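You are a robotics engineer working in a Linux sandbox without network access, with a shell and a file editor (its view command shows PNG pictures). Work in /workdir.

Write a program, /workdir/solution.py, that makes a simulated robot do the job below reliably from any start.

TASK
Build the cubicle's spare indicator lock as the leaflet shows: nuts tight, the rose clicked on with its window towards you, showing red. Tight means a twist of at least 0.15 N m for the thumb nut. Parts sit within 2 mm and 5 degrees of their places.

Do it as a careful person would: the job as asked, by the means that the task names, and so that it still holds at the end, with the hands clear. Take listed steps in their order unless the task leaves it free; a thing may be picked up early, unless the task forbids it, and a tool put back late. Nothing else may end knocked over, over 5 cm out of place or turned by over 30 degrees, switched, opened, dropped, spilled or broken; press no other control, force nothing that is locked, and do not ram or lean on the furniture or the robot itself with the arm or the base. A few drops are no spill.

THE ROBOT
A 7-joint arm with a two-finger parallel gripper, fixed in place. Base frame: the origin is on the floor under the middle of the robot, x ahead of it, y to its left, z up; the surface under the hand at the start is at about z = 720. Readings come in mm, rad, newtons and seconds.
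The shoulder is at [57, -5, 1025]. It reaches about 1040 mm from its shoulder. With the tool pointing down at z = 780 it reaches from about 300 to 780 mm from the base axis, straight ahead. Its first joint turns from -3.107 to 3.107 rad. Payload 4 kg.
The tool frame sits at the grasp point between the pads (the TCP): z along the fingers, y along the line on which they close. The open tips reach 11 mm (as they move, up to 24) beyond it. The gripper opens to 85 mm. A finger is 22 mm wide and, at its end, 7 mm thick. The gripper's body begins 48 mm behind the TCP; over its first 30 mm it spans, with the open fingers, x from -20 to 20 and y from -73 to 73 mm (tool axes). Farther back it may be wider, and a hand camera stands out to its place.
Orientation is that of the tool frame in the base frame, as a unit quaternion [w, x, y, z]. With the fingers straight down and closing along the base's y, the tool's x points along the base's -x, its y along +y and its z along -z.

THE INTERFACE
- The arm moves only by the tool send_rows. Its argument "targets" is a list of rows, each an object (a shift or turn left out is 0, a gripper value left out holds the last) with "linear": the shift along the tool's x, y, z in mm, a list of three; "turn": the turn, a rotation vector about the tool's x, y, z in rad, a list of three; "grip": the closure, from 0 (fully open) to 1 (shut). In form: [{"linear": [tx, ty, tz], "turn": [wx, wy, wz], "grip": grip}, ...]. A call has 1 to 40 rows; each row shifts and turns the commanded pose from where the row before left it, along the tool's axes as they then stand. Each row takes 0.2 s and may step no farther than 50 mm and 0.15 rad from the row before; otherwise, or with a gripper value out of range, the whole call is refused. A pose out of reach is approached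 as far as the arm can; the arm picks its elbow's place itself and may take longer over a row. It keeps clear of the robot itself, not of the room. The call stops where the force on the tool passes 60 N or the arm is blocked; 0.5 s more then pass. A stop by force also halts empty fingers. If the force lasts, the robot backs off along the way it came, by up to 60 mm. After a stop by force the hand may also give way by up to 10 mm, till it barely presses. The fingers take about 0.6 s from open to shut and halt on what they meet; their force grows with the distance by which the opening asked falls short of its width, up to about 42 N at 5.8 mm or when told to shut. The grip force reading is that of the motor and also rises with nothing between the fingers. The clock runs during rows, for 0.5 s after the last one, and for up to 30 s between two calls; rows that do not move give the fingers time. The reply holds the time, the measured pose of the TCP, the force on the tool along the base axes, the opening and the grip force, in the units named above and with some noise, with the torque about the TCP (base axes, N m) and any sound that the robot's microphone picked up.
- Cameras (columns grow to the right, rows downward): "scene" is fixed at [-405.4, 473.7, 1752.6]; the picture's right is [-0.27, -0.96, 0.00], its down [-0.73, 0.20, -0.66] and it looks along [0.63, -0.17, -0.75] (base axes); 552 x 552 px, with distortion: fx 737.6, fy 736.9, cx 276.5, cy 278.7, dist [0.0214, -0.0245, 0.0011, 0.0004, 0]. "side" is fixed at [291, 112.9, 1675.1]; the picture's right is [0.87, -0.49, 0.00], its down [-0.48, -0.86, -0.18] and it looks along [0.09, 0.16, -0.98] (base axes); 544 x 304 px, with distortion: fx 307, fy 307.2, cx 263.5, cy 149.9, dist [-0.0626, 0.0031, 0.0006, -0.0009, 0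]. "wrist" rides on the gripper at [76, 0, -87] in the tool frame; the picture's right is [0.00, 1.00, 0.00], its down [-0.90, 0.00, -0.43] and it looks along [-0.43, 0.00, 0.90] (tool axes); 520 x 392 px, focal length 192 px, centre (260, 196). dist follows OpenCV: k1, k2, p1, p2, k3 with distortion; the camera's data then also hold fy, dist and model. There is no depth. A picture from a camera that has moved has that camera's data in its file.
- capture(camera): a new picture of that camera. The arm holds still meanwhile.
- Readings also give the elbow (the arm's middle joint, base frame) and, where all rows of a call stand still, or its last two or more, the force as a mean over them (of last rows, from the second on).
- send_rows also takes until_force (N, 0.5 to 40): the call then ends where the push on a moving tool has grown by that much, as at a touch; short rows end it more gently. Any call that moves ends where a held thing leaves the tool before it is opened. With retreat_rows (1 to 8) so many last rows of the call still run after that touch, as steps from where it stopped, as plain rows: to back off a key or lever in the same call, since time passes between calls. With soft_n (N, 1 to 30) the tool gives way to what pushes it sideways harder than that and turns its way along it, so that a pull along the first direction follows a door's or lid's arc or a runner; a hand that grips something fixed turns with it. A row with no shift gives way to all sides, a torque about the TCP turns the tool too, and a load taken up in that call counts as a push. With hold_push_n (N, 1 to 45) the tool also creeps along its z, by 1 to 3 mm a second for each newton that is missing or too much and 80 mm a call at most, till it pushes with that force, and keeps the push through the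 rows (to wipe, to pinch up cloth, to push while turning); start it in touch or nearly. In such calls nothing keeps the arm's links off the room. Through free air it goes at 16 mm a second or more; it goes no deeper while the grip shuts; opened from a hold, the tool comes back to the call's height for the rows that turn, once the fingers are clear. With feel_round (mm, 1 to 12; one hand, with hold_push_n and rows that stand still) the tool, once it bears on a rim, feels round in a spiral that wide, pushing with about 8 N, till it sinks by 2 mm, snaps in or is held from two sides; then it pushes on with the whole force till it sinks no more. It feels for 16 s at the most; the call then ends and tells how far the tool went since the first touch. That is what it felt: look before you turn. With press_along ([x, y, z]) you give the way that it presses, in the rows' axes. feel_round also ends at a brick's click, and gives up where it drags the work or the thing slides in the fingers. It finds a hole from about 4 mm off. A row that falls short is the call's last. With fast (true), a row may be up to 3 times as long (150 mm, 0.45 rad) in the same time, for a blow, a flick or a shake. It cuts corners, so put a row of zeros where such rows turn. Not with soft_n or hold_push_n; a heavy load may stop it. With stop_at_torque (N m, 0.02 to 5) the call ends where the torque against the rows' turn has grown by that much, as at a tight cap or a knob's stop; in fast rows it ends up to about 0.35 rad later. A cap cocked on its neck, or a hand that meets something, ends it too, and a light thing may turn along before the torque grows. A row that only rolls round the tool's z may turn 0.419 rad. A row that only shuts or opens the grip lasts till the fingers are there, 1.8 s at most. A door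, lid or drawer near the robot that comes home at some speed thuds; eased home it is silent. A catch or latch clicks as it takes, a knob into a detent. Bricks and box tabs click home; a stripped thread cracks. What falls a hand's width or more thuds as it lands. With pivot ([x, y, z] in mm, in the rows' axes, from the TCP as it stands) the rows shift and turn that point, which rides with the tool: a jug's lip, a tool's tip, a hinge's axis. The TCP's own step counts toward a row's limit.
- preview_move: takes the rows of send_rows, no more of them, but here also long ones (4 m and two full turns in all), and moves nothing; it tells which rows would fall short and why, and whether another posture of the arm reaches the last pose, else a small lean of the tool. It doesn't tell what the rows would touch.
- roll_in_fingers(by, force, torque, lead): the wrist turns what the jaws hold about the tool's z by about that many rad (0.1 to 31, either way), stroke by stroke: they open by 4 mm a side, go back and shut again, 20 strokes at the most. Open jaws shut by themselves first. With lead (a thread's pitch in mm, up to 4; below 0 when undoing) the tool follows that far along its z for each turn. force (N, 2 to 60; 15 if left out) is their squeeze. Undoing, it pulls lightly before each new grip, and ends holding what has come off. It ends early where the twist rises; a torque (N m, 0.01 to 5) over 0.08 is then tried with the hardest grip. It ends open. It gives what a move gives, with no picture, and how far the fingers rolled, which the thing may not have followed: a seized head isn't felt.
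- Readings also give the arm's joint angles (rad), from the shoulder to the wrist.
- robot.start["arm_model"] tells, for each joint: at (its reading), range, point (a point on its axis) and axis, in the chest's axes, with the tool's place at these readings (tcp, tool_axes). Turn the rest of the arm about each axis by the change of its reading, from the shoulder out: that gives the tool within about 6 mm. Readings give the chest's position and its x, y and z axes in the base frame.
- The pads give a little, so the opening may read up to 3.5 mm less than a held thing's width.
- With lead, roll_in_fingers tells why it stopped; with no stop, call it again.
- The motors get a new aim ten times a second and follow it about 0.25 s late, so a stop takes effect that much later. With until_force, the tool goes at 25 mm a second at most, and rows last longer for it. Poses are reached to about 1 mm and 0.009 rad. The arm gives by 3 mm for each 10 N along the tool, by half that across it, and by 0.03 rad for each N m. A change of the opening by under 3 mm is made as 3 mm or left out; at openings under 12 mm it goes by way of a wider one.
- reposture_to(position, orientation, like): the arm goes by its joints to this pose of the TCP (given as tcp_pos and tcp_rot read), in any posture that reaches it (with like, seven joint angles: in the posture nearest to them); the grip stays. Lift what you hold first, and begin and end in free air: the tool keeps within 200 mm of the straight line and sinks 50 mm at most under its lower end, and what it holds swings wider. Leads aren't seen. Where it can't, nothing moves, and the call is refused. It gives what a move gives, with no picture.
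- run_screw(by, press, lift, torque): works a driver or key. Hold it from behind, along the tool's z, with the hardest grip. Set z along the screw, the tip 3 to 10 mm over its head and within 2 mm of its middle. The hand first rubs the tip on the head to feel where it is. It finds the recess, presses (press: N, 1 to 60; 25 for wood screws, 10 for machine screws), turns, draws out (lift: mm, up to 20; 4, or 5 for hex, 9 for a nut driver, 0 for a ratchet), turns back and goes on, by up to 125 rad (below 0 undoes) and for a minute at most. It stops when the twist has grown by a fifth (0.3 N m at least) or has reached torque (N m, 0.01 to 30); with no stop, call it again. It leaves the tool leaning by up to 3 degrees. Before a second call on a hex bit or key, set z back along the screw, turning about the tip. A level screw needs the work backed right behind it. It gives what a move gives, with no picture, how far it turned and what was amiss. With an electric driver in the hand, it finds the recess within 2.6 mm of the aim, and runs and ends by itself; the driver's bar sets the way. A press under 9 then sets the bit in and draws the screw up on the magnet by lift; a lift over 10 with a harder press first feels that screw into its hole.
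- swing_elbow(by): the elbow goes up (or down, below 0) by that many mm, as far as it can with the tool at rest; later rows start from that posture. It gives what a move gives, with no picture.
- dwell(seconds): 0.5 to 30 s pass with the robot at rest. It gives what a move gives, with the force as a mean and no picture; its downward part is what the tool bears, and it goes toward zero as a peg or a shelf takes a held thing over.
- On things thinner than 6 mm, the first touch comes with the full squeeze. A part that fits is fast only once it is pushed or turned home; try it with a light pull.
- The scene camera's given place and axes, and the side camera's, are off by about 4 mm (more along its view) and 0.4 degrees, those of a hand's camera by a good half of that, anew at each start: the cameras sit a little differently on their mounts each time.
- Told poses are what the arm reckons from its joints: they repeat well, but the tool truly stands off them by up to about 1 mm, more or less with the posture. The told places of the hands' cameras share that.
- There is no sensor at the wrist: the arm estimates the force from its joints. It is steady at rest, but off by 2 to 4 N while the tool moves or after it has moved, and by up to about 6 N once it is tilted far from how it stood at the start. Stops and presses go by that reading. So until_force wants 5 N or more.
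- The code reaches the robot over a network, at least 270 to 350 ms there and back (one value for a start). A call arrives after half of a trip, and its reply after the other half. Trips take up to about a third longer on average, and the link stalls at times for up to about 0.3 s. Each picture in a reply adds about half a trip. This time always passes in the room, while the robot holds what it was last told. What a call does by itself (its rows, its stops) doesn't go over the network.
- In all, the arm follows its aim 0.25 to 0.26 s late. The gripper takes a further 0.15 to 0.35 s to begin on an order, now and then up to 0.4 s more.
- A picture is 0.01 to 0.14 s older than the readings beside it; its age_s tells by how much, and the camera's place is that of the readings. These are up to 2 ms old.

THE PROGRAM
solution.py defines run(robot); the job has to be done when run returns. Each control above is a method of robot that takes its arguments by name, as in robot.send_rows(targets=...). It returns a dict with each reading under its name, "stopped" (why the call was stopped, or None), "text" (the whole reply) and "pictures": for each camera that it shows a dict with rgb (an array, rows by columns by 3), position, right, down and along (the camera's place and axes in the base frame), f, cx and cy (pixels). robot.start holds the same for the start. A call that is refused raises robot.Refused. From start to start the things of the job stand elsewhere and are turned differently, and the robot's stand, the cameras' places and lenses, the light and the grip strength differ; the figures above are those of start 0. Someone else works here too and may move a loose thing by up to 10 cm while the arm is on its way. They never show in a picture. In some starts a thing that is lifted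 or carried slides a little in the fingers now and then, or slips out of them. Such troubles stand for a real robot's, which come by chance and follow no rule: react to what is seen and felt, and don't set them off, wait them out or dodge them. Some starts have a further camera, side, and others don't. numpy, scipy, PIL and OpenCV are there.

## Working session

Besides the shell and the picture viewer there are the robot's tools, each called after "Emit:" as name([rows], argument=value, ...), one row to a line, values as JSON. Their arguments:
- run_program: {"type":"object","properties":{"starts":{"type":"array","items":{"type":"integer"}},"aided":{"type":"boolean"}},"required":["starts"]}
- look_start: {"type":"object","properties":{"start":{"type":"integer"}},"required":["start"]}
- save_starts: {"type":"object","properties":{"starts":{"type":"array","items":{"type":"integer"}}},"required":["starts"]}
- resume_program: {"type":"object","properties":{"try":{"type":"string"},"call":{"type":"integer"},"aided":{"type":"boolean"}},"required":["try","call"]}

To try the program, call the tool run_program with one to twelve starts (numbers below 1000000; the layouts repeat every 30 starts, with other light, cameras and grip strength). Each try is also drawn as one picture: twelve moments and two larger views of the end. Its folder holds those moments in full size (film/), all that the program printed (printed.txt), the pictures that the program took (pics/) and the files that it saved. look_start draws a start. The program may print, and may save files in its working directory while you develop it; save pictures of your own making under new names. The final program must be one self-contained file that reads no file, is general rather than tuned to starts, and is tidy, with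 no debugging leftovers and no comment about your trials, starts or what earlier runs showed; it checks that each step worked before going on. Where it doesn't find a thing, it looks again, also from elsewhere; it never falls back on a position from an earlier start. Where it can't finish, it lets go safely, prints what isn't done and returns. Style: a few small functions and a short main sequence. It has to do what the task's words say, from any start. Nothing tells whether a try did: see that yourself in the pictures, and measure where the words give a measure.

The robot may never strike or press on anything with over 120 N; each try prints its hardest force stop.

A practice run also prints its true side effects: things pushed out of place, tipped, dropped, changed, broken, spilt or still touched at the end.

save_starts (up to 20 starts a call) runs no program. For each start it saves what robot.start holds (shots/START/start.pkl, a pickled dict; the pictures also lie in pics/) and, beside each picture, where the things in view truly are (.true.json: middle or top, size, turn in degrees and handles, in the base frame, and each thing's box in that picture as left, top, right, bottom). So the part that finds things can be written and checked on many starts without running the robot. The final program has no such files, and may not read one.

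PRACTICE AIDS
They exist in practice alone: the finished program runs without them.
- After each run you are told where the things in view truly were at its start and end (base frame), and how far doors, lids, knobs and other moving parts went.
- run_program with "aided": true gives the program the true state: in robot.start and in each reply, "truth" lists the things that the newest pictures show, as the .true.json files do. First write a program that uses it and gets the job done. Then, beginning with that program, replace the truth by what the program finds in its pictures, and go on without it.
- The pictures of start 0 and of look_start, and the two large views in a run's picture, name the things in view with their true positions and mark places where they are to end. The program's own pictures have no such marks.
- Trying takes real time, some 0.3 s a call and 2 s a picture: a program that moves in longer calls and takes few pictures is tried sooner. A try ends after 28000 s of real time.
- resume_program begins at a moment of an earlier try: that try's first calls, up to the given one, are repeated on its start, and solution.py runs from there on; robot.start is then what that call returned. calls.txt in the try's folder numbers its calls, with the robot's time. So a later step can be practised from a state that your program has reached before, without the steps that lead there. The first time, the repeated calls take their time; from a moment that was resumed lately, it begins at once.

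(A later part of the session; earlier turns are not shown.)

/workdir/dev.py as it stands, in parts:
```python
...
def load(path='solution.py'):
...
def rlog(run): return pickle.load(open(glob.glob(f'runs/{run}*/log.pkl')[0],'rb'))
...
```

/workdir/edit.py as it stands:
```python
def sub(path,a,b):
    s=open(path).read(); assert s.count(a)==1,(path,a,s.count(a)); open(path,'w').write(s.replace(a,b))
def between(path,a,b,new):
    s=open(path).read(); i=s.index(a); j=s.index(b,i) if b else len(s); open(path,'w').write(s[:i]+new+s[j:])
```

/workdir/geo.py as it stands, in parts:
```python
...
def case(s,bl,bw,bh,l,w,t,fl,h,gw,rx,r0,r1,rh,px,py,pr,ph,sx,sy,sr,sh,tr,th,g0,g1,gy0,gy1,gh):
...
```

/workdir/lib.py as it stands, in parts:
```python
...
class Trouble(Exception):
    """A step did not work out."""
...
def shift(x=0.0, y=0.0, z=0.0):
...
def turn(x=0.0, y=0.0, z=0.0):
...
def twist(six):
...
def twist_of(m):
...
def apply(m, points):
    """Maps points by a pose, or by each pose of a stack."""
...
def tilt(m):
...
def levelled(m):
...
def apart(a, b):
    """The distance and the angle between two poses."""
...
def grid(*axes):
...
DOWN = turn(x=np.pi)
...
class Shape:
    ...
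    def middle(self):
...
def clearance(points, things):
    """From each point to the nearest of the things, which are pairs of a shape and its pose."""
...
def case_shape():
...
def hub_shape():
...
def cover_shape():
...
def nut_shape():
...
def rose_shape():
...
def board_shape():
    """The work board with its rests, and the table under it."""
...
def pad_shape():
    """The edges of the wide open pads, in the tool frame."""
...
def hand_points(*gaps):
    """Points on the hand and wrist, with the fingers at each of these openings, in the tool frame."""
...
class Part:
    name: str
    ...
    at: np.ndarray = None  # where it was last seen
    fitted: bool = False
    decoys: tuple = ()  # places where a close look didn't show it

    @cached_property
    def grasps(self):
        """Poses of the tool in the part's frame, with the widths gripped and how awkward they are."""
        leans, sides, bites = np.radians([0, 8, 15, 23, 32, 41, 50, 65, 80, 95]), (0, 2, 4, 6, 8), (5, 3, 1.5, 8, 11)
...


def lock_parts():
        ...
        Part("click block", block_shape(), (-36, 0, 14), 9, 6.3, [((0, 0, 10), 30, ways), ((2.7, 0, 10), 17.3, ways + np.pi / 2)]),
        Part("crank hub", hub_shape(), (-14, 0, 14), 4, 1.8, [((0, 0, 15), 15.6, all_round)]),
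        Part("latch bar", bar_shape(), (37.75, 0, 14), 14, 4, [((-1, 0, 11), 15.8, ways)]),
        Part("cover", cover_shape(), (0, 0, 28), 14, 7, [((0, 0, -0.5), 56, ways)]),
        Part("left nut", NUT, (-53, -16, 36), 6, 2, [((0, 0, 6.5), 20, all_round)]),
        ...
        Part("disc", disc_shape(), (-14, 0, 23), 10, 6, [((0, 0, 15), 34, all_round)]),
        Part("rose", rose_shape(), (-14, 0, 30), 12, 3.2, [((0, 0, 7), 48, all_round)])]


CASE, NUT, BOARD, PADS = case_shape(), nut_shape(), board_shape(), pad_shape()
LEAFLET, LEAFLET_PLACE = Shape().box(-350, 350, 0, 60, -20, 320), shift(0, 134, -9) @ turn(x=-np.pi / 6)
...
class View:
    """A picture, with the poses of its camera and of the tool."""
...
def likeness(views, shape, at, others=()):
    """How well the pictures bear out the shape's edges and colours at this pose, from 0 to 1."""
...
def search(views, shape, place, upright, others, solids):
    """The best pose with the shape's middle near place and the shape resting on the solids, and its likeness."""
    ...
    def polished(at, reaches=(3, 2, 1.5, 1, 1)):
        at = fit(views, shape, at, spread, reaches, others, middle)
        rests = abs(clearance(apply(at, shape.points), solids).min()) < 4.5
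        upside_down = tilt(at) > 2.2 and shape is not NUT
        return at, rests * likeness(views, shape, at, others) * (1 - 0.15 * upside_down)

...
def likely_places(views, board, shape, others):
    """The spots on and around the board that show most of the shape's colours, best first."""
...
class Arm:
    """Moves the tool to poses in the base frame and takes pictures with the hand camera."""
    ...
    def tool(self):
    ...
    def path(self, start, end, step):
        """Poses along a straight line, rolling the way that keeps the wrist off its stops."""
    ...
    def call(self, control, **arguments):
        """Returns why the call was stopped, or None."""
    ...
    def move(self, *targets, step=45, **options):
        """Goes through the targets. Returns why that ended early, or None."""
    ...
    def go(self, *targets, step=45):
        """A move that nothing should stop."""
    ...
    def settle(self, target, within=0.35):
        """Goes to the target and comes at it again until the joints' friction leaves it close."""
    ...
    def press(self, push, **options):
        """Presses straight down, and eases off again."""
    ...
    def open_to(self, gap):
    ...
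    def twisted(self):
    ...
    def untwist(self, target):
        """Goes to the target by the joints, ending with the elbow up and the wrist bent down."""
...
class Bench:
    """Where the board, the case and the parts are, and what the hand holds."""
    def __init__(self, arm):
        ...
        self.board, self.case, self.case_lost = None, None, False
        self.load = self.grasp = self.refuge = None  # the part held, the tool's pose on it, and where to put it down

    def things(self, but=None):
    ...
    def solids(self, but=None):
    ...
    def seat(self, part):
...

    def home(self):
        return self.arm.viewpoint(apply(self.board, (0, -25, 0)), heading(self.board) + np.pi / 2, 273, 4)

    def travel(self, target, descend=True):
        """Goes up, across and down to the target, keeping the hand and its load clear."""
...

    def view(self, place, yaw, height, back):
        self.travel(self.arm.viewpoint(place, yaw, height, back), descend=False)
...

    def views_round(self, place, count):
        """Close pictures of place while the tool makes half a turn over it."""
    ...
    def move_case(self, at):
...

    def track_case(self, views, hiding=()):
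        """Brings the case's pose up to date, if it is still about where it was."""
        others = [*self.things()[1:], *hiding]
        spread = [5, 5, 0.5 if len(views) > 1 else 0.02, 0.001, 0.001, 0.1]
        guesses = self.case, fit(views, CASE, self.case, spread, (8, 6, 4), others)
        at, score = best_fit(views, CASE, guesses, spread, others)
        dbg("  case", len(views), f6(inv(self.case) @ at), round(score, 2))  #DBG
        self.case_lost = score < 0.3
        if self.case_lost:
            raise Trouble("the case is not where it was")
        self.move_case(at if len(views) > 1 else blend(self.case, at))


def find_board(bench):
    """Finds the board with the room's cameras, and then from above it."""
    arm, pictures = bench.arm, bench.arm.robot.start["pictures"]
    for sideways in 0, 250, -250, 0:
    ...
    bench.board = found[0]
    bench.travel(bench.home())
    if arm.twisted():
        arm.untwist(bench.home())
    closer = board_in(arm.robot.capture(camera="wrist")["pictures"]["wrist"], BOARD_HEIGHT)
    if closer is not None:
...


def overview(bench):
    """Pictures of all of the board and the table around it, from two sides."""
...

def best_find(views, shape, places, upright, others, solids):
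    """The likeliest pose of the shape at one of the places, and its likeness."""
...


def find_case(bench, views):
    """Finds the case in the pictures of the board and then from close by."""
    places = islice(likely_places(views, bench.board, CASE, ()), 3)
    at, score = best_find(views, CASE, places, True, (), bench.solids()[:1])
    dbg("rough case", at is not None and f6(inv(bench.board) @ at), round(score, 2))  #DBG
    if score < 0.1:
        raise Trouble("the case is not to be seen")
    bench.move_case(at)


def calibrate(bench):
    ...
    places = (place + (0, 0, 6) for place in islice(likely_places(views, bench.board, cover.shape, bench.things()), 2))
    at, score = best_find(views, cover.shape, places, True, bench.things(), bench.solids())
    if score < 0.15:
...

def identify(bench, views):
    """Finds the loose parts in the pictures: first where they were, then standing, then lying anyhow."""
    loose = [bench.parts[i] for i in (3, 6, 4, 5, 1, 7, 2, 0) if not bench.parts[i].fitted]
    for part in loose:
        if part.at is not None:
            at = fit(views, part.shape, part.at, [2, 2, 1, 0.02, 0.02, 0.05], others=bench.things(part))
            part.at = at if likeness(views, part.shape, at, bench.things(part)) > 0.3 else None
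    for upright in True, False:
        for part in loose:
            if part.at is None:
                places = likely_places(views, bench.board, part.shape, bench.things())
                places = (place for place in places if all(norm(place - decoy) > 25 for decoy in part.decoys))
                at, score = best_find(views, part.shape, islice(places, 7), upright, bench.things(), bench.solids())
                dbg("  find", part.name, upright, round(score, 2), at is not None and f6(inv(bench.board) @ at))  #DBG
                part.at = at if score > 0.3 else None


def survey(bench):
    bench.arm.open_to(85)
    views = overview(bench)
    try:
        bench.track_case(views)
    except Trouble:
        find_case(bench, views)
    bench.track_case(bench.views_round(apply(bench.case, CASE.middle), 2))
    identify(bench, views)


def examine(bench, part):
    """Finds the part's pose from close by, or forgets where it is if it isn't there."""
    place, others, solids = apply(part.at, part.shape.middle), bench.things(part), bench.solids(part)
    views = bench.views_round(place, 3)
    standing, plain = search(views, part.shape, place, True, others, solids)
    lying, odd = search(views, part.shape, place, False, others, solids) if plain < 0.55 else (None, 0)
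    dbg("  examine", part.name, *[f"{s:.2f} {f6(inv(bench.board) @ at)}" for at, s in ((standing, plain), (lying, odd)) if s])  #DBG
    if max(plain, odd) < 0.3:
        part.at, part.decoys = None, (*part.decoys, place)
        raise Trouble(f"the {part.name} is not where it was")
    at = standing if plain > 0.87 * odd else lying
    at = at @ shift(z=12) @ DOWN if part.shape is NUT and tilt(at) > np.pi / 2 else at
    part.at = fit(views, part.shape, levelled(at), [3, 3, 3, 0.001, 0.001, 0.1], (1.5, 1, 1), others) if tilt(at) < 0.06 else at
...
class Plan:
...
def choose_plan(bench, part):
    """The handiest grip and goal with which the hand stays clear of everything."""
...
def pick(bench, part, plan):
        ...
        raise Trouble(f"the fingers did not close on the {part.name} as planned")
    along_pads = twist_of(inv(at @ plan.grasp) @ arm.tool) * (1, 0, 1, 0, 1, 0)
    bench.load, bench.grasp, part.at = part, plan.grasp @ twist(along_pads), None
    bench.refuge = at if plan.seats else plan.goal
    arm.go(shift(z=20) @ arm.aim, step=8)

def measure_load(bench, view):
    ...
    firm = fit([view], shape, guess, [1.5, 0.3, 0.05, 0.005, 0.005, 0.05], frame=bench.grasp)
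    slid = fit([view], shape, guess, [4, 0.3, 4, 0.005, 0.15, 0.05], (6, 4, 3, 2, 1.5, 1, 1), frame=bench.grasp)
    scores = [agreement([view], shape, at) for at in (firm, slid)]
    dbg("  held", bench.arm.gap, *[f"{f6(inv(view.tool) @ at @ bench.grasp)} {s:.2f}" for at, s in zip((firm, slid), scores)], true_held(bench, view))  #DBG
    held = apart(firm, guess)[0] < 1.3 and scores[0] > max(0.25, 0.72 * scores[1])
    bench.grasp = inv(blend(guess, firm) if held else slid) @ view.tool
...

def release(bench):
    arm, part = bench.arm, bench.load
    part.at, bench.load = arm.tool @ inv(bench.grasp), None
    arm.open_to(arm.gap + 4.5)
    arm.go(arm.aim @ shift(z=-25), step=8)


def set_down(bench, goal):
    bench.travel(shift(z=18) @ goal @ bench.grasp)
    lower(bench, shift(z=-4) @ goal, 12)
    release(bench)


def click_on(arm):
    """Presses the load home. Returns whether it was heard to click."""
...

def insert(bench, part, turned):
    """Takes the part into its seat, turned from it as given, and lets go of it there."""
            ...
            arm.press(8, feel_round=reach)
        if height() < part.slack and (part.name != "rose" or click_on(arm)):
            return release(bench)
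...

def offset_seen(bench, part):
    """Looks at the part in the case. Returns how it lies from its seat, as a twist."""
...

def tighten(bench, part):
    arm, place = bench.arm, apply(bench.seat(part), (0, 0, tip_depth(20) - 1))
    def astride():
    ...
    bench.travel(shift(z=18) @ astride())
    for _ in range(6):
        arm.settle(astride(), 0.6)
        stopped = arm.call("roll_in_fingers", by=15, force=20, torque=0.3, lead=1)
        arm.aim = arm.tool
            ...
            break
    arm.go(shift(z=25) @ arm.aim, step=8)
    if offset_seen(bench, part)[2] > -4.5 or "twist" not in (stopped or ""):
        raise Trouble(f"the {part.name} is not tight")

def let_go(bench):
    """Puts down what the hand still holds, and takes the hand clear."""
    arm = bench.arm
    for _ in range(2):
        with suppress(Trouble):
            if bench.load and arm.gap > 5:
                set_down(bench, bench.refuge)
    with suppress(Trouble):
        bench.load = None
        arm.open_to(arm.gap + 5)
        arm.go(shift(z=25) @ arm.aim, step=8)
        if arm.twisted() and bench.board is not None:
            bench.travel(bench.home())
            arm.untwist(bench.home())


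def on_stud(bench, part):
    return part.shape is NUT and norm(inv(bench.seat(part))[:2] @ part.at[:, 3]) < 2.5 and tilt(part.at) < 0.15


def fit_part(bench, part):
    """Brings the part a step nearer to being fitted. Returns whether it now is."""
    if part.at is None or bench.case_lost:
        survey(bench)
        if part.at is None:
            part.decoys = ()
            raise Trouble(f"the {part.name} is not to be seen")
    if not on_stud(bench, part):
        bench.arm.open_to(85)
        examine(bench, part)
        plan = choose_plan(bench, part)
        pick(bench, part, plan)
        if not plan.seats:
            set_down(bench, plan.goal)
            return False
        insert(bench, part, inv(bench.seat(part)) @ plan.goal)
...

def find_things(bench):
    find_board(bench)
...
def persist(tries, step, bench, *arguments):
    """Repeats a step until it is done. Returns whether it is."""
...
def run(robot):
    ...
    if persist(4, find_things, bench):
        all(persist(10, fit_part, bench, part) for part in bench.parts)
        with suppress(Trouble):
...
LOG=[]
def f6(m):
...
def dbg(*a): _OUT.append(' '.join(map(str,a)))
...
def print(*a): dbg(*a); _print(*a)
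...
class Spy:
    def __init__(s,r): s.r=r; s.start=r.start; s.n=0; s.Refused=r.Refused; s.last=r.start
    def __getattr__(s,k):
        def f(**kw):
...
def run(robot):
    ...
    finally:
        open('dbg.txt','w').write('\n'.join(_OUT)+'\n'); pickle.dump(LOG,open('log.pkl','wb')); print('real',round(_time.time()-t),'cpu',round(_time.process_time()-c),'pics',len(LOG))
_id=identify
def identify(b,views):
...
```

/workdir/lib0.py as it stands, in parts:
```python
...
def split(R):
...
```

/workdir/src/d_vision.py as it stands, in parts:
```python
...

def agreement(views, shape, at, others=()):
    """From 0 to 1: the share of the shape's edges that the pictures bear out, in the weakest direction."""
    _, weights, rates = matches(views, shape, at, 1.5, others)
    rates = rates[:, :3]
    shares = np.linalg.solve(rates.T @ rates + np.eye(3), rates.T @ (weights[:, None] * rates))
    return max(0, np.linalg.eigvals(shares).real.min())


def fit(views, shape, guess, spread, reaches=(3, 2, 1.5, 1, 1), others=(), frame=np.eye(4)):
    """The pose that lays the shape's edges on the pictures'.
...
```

View /workdir/v/o.png

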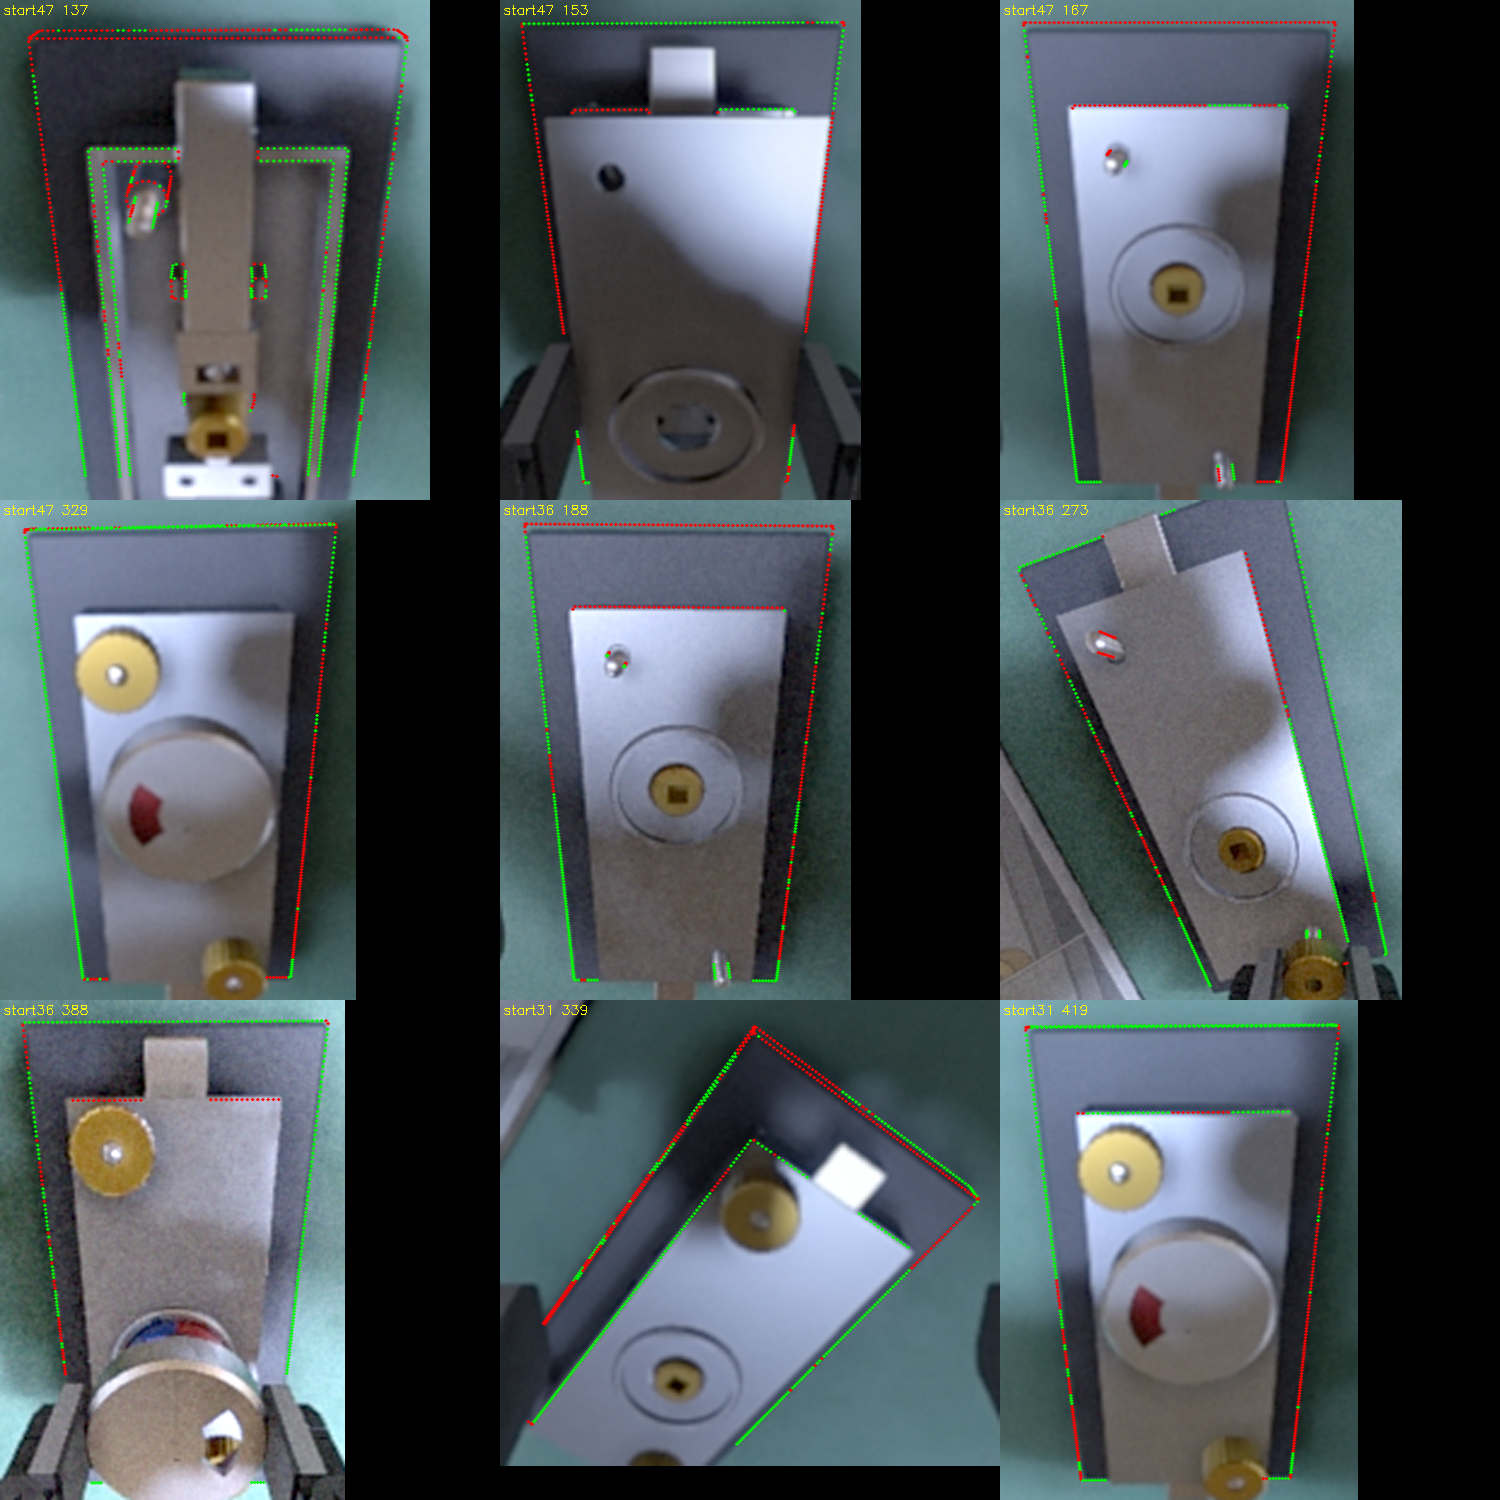

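```bash
cd /workdir; python3 - <<'E'
from edit import *
between('src/d_vision.py','def agreement','def fit(','''def agreement(views, shape, at, others=()):
    """From 0 to 1: how far the pictures bear out the shape's edges, whichever way these run."""
    _, weights, rates = matches(views, shape, at, 1.5, others)
    rates = rates[:, :3]
    shares = np.linalg.solve(rates.T @ rates + np.eye(3), rates.T @ (weights[:, None] * rates))
    return np.sqrt(max(0, np.linalg.eigvals(shares).real.min()) * weights.sum() / (len(weights) + 5))


''')
sub('src/e_search.py','''        rests = abs(clearance(apply(at, shape.points), solids).min()) < 4.5
''','''        points = apply(at, shape.points)
        rests = clearance(points, solids).min() < 4.5 and clearance(points, solids[:1]).min() > -4.5
''')
f='src/c_parts.py'
sub(f,'''    fitted: bool = False
    decoys: tuple = ()  # places where a close look didn't show it
''','''    decoys: tuple = ()  # places where a close look didn't show it
    refuge: np.ndarray = None  # where to put it down if need be
    fast: bool = False  # whether it was felt to tighten or heard to click
    fitted: bool = False
''')
sub(f,'Part("crank hub", hub_shape(),','Part("crank hub", HUB,')
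sub(f,'Part("cover", cover_shape(),','Part("cover", COVER,')
sub(f,'Part("rose", rose_shape(),','Part("rose", ROSE,')
sub(f,'CASE, NUT, BOARD, PADS = case_shape(), nut_shape(), board_shape(), pad_shape()','CASE, HUB, COVER, NUT, ROSE = case_shape(), hub_shape(), cover_shape(), nut_shape(), rose_shape()\nBOARD, PADS = board_shape(), pad_shape()')

f='src/g_bench.py'
sub(f,'''        self.load = self.grasp = self.refuge = None  # the part held, the tool's pose on it, and where to put it down
''','''        self.load = self.grasp = None  # the part held, and the tool's pose on it
''')
sub(f,'''    def home(self):''','''    def over_case(self, part):
        return (abs(apply(inv(self.case) @ part.at, part.shape.middle)[:2]) < (88, 46)).all()

    def home(self):''')
sub(f,'''    def view(self, place''','''    def go_home(self):
        """Takes the hand high over the board, with the arm in a plain posture."""
        with suppress(Trouble):
            self.travel(self.home())
        if self.arm.twisted() or apart(self.arm.tool, self.home())[0] > 10:
            self.arm.untwist(self.home())

    def view(self, place''')
between(f,'    def track_case','def find_board','''    def track_case(self, views, hiding=()):
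        """Brings the case's pose up to date, by the cover once that is on."""
        cover = self.parts[3]
        shape, known = (COVER, self.seat(cover)) if cover.fitted else (CASE, self.case)
        others = [thing for thing in (*self.things(), *hiding) if thing[0] is not shape]
        guesses = [known @ shift(*way) for way in grid((0, -3, 3), (0, -3, 3))]
        at, score = best_fit(views, shape, guesses, [5, 5, 0.5 if len(views) > 1 else 0.02, 0.001, 0.001, 0.1], others)
        dbg("  case", len(views), f6(inv(known) @ at), round(score, 2), round(agreement(views, shape, known, others), 2))  #DBG
        self.case_lost = score < (0.22 if len(views) > 1 else 0.12)
        if self.case_lost:
            raise Trouble("the case is not where it was")
        if len(views) > 1 or score > agreement(views, shape, known, others) + 0.18:
            self.move_case(shift(z=self.case[2, 3] - at[2, 3]) @ at if self.parts[0].fitted else at)


''')
sub(f,'''    bench.travel(bench.home())
    if arm.twisted():
        arm.untwist(bench.home())
''','''    bench.go_home()
''')
sub(f,'''        raise Trouble("the case is not to be seen")
    bench.move_case(at)
''','''        raise Trouble("the case is not to be seen")
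    reversed_under_cover = bench.parts[3].fitted and at[:, 0] @ bench.case[:, 0] < 0
    bench.move_case(at @ turn(z=np.pi * reversed_under_cover))
''')
between(f,'def identify','','''def identify(bench, views):
    """Finds the loose parts in the pictures: the clear ones first, standing before lying anyhow."""
    loose = [bench.parts[i] for i in (3, 6, 4, 5, 1, 7, 2, 0) if not bench.parts[i].fitted]
    for part in loose:
        if part.at is not None:
            at = fit(views, part.shape, part.at, [2, 2, 1, 0.02, 0.02, 0.05], others=bench.things(part))
            part.at = at if likeness(views, part.shape, at, bench.things(part)) > 0.42 else None
    for ways, least in ([True], 0.42), ([True, False], 0.42), ([True, False], 0.24):
        for part in loose:
            if part.at is None:
                places = likely_places(views, bench.board, part.shape, bench.things())
                places = islice((place for place in places if all(norm(place - decoy) > 25 for decoy in part.decoys)), 7)
                at, score = best_find(views, part.shape, places, ways, bench.things(), bench.solids())
                dbg("  find", part.name, len(ways), round(score, 2), at is not None and f6(inv(bench.board) @ at))  #DBG
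                part.at = at if score > least else None


def survey(bench, part):
    """Looks over everything again; for the wanted part on the case as well."""
    dropped = bench.arm.tool[:3, 3]
    bench.arm.open_to(85)
    views = overview(bench)
    try:
        bench.track_case(views)
    except Trouble:
        find_case(bench, views)
    close = bench.views_round(apply(bench.case, CASE.middle), 3)
    bench.track_case(close)
    identify(bench, views)
    if part.at is None or part.decoys:
        places = apply(bench.case, grid(np.arange(-80, 81, 20), np.arange(-40, 41, 20), [24 + part.shape.middle[2]]))
        places = sorted(places, key=lambda place: norm(place - dropped))
        taken = [apply(at, shape.middle) for shape, at in bench.things(part) if shape is part.shape]
        places = [place for place in places if all(norm((place - other)[:2]) > 22 for other in taken)]
        at, score = best_find(close, part.shape, places, [True, False], bench.things(part), bench.solids(part))
        dbg("  on case", round(score, 2), at is not None and f6(inv(bench.case) @ at))  #DBG
        part.at = at if score > 0.36 else part.at
    if part.at is None:
        part.decoys = ()
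        raise Trouble(f"the {part.name} is not to be seen")


def seated(bench, part):
    """Whether the part lies in its seat; a nut, anywhere along its stud."""
    offset = twist_of(inv(bench.seat(part)) @ part.at)
    if part.shape is NUT:
        return norm(offset[:2]) < 2.5 and offset[2] < 2.5 and tilt(part.at) < 0.15
    return norm(offset[:3]) < 1.9 and norm(offset[3:5]) < 0.08 and abs(offset[5]) < 0.065


def examine(bench, part):
    """Finds the part's pose from close by, or forgets where it is if it isn't there."""
    place = apply(part.at, part.shape.middle)
    views = bench.views_round(place, 3)
    if bench.over_case(part):
        bench.track_case(views)
        guesses = [shift(z=z) @ bench.seat(part) for z in (-6, -3, 0, 3, 6)]
        part.at, score = best_fit(views, part.shape, guesses, [2, 2, 2, 0.05, 0.05, 0.1], bench.things(part))
        dbg("  sits", part.name, f6(inv(bench.seat(part)) @ part.at), round(score, 2), round(likeness(views, part.shape, part.at, bench.things(part)), 2))  #DBG
        if seated(bench, part) and likeness(views, part.shape, part.at, bench.things(part)) > 0.27:
            return
    scene = [place], [True, False], bench.things(part), bench.solids(part)
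    at, score = best_find(views, part.shape, *scene, enough=0.53)
    rival = {NUT: HUB, HUB: NUT}.get(part.shape)
    dbg("  examine", part.name, round(score, 2), at is not None and f6(inv(bench.board) @ at))  #DBG
    if score < 0.28 or rival and score < 0.45 and best_find(views, rival, *scene)[1] > score + 0.06:
        part.at, part.decoys = None, (*part.decoys, place)
        raise Trouble(f"the {part.name} is not where it was")
    at = at @ shift(z=12) @ DOWN if part.shape is NUT and tilt(at) > np.pi / 2 else at
    level = fit(views, part.shape, levelled(at), [3, 3, 3, 0.001, 0.001, 0.1], (1.5, 1, 1), bench.things(part))
    part.at, part.decoys = level if tilt(at) < 0.06 else at, ()
''')
between(f,'def best_find','def find_case','''def best_find(views, shape, places, ways, others, solids, enough=0.45):
    """The likeliest pose of the shape at one of the places, and its likeness. ways: upright or not, or both."""
    best = None, 0
    for place, upright in product(places, ways):
        if best[1] < enough:
            at, score = search(views, shape, place, upright, others, solids)
            best = max(best, (at, score * (1 if upright else 0.9)), key=second)
    return best


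''')
sub(f,'best_find(views, CASE, places, True,','best_find(views, CASE, places, [True],')
sub(f,'best_find(views, cover.shape, places, True,','best_find(views, cover.shape, places, [True],')

f='src/i_steps.py'
sub(f,'''    bench.refuge = at if plan.seats else plan.goal
''','')
sub(f,'''    along_pads =''','''    if not (plan.seats and bench.over_case(part)):
        part.refuge = at if plan.seats else plan.goal
    along_pads =''')
sub(f,'''    bench.load, bench.grasp, part.at = part, plan.grasp @ twist(along_pads), None
''','''    bench.load, bench.grasp, part.at, part.fast = part, plan.grasp @ twist(along_pads), None, False
''')
between(f,'    slid = fit(','    dbg("  held"','''    slips = [guess @ bench.grasp @ twist(way) @ inv(bench.grasp)
             for way in np.vstack([np.eye(6), -np.eye(6)])[[0, 2, 5, 6, 8, 11]] * (3, 0, 3, 0, 0, 0.15)]
    fits = [fit([view], shape, slip, [3, 0.3, 3, 0.005, 0.08, 0.15], frame=bench.grasp) for slip in slips]
    slid = max(fits, key=lambda at: agreement([view], shape, at))
    scores = [agreement([view], shape, at) for at in (firm, slid)]
''')
sub(f,'max(0.25, 0.72 * scores[1])','max(0.14, 0.7 * scores[1])')
between(f,'def release','def set_down','''def release(bench):
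    """Opens the fingers as far as there is room, and draws them back."""
    arm, part = bench.arm, bench.load
    arm.go(arm.tool)
    part.at, bench.load = arm.tool @ inv(bench.grasp), None
    room = clearance(apply(arm.tool, hand_points(round(arm.gap) + 5) + (0, 0, -4)), bench.solids(part)).min()
    arm.open_to(arm.gap + 5 + np.clip(2 * room - 2, 0, 5))
    arm.move(arm.aim @ shift(z=-10), step=3)
    arm.go(arm.aim @ shift(z=-15), step=8)


''')
between(f,'def click_on','def insert','''def click_on(arm, part):
    """Presses the part home. Returns whether it was heard to click."""
    snaps = arm.snaps
    for options in {}, {"feel_round": 3}:
        if not part.fast:
            arm.press(30, **options)
            part.fast = arm.snaps > snaps
    return part.fast


''')
sub(f,'(part.name != "rose" or click_on(arm))','(part.shape is not ROSE or click_on(arm, part))')
between(f,'def offset_seen','def tighten','')
between(f,'    arm.go(shift(z=25) @ arm.aim, step=8)\n    if offset_seen','def let_go','''    part.fast = "twist" in (stopped or "")
    arm.go(shift(z=25) @ arm.aim, step=8)


''')
between(f,'def let_go','def find_things','''def let_go(bench):
    """Puts down what the hand still holds, and takes the hand clear."""
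    arm = bench.arm
    for _ in range(2):
        with suppress(Trouble):
            if bench.load and arm.gap > 5:
                set_down(bench, bench.load.refuge)
    with suppress(Trouble):
        bench.load = None
        arm.open_to(arm.gap + 5)
        arm.move(shift(z=25) @ arm.aim, step=8)
        if arm.twisted() and bench.board is not None:
            bench.go_home()


def fit_part(bench, part):
    """Looks at the part and brings it a step nearer to being fitted. Returns whether it was."""
    if part.at is None or bench.case_lost:
        survey(bench, part)
    bench.arm.open_to(85)
    examine(bench, part)
    if seated(bench, part) and part.shape is NUT:
        part.fitted = part.fast and (inv(bench.seat(part)) @ part.at)[2, 3] < -4.5
        if not part.fitted:
            tighten(bench, part)
    elif seated(bench, part) and (part.fast or part.shape is not ROSE):
        part.fitted = True
    else:
        plan = choose_plan(bench, part)
        pick(bench, part, plan)
        insert(bench, part, inv(bench.seat(part)) @ plan.goal) if plan.seats else set_down(bench, plan.goal)
    return part.fitted


''')
sub(f,'persist(10,','persist(16,')
sub(f,'''            bench.travel(bench.home())
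    missing''','''            bench.go_home()
    missing''')
E
cat > fault.py <<'E'
import random as _random
_travel=Bench.travel
FAULT=dict(left={})
def _tr(b,target,descend=True):
    if b.load and _sys._getframe(1).f_code.co_name=='insert':
        rng=FAULT.setdefault('rng',_random.Random(int(abs(b.arm.robot.start['tcp_pos'][0])*100)+SEED))
        n=FAULT['left'].get(b.load.name,0); FAULT['left'][b.load.name]=n+1
        if n==0 and rng.random()<PROB.get(b.load.name.split()[-1],PROB['*']):
            arm=b.arm; go=arm.go; t=rng.uniform(*SPAN)
            def part_way(up,_,over,*rest,step):
                del arm.go
                p=arm.path(up,over,4); mid=p[int(t*(len(p)-1))]
                arm.go(up,up,mid,step=step); dbg('  DROP',b.load.name,round(t,2),f6(inv(b.board)@arm.tool@inv(b.grasp)))
                arm.open_to(arm.gap+25); arm.open_to(0); raise Trouble('dropped on purpose')
            arm.go=part_way
    _travel(b,target,descend)
Bench.travel=_tr
E
python3 - <<'E'
from edit import *
sub('tail.py',"                s.last=r\n","                s.last=r; CALLS.append((s.n,k,{a:x for a,x in kw.items() if a!='targets'},len(kw.get('targets',())),{a:x for a,x in r.items() if a not in('pictures','truth','text')}))\n")
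sub('tail.py',"LOG=[]\n","LOG=[]; CALLS=[]\n")
sub('tail.py',"pickle.dump(LOG,open('log.pkl','wb'));","pickle.dump(LOG,open('log.pkl','wb')); pickle.dump(CALLS,open('calls.pkl','wb'));")
E
./mk.sh lib.py tail.py; sed -n '/^def pick/,$p' src/i_steps.py | head -5; python3 -c "
import dev; S=dev.load('lib.py')"; df -h . | tail -1; du -sh runs
```

```text
def pick(bench, part, plan):
    arm, others = bench.arm, bench.things(part)
    arm.open_to(plan.width + min(10, 4.5 + plan.room))
    bench.travel(part.at @ plan.grasp @ shift(z=-30))
    views = [arm.look()]
/dev/vda        252G  2.7G   79G   4% /
1.2G	runs
```

```bash
cd /workdir; python3 - <<'E'
from edit import *
f='src/g_bench.py'
sub(f,'    if part.at is None or part.decoys:\n','    if part.at is None or likeness(views, part.shape, part.at, bench.things(part)) < 0.42:\n')
sub(f,'''    return norm(offset[:3]) < 1.9 and''','''    play = 4 if part.shape is COVER else 1.8  # the cover comes down only on its studs, and then hides the case
    return norm(offset[:2]) < play and abs(offset[2]) < 1.9 and''')
sub(f,'''> 0.27:
            return
''','''> 0.27:
            return views
''')
sub(f,'''else at, ()
''','''else at, ()
    return views
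''')
sub(f,'''"""Finds the part's pose from close by, or forgets where it is if it isn't there."""''','''"""Finds the part's pose from close by, or forgets where it is if it isn't there. Returns the pictures."""''')
f='src/i_steps.py'
between(f,'    examine(bench, part)\n','def find_things','''    views = examine(bench, part)
    if not seated(bench, part) or part.shape is ROSE and not part.fast:
        plan = choose_plan(bench, part)
        pick(bench, part, plan)
        insert(bench, part, inv(bench.seat(part)) @ plan.goal) if plan.seats else set_down(bench, plan.goal)
    elif part.shape is NUT and not (part.fast and (inv(bench.seat(part)) @ part.at)[2, 3] < -4.5):
        tighten(bench, part)
    else:
        part.fitted = True
        bench.track_case(views)
    return part.fitted


''')
sub(f,'''    for _ in range(6):
        arm.settle(astride(), 0.6)
''','''    if part.fast:  # it jammed on the way down
        arm.settle(astride(), 0.6)
        arm.call("roll_in_fingers", by=-3, force=30, lead=-1)
        arm.aim = arm.tool
    for _ in range(6):
        arm.settle(astride(), 0.6)
''')
E
./mk.sh lib.py tail.py; export OMP_NUM_THREADS=1 OPENBLAS_NUM_THREADS=1; cat > t26.py <<'E'
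# offline survey on the first overview of full runs
from dev import *
import time,sys
S=load('lib.py'); np.set_printoptions(precision=1,suppress=True,linewidth=200); inv=S.inv; norm=S.norm
class R: pass
S.dbg=lambda *a: out.append(a)
for run in sys.argv[1:]:
    L=rlog(run); r=R(); r.start=pickle.load(open('shots/0/start.pkl','rb')); b=S.Bench(S.Arm(r)); out=[]
    q=[x for x in L if 'examine' in x['tag']][0]; ov=[x for x in L if 'overview' in x['tag']][:8]
    b.board=L[1]['board']; views=[S.View(x['pic']) for x in ov]; S.find_case(b,views); s0=out.pop()[-1]
    b.board,b.case=q['board'],q['case']; views=[S.View(x['pic'],q['mount']) for x in ov]; t0=time.time()
    S._id(b,views); print(run,'case',s0,f'{time.time()-t0:.0f}s',' '.join(f"{a[1].split()[-1]}:{a[2]}/{a[3]:.2f}" for a in out))
    tr={}
    for x in ov:
        for t in x['truth']: tr[t['name'],tuple(t['centre'])]=t
    for p in b.parts:
        if p.at is None: print('    MISSING',p.name); continue
        c=S.apply(p.at,p.shape.middle); t=min([t for t in tr.values() if p.name.split()[-1] in t['name']],key=lambda t:norm(c-t['centre']))
        e=norm(c-t['centre']); T=np.degrees(S.tilt(p.at))
        if e>5: print(f"    {p.name} e{e:.0f} T{T:.0f}/{t['tilt']}")
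E
(python3 t26.py 015_start50 015_start82 015_start47 013_start33 015_start36 015_start31 > v/a.txt &  python3 t12.py 0 1 2 3 4 8 11 12 17 19 24 26 2>&1 | tail -60 > v/b.txt; wait); cat v/a.txt v/b.txt
```

```text
Still running in the background as job /tmp/bash_jobs.1000/8ae98968f3b3 (pid 4411).
```

```bash
cd /workdir; cat v/a.txt v/b.txt; ps aux | grep python | head; free -m
```

```text
agent     4690  0.0  0.0   4320  2664 ?        S    14:04   0:00 grep python
               total        used        free      shared  buff/cache   available
Mem:            3984        1533        2315          13         357        2451
Swap:              0           0           0
```

```bash
cd /workdir; pkill -INT -f t26.py; pkill -INT -f t12.py; sleep 3; cat v/a.txt v/b.txt | cut -c1-330; cat /tmp/bash_jobs.1000/8ae98968f3b3/stderr | tail -20
```

```text
015_start50 case 0.35 43s cover:1/0.65 disc:1/0.47 nut:1/0.62 nut:1/0.28 hub:1/0.26 rose:1/0.56 bar:1/0.49 block:1/0.48 nut:2/0.47 hub:2/0.40 hub:2/0.40
015_start82 case 0.3 52s cover:1/0.64 disc:1/0.66 nut:1/0.68 nut:1/0.63 hub:1/0.51 rose:1/0.49 bar:1/0.57 block:1/0.38 block:2/0.42
015_start47 case 0.41 165s cover:1/0.56 disc:1/0.20 nut:1/0.61 nut:1/0.58 hub:1/0.50 rose:1/0.44 bar:1/0.40 block:1/0.21 disc:2/0.48 bar:2/0.40 block:2/0.50 bar:2/0.40
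013_start33 case 0.39 46s cover:1/0.64 disc:1/0.70 nut:1/0.44 nut:1/0.38 hub:1/0.31 rose:1/0.58 bar:1/0.47 block:1/0.20 nut:2/0.54 hub:2/0.39 block:2/0.50 hub:2/0.39
    left nut e8 T0/0
015_start36 case 0.33 356s cover:1/0.53 disc:1/0.62 nut:1/0.60 nut:1/0.69 hub:1/0.30 rose:1/0.54 bar:1/0.41 block:1/0.54 hub:2/0.38 bar:2/0.41 hub:2/0.38 bar:2/0.41
015_start31 case 0.31 412s cover:1/0.53 disc:1/0.52 nut:1/0.67 nut:1/0.60 hub:1/0.33 rose:1/0.50 bar:1/0.32 block:1/0.50 hub:2/0.33 bar:2/0.32 hub:2/0.33 bar:2/0.32
```

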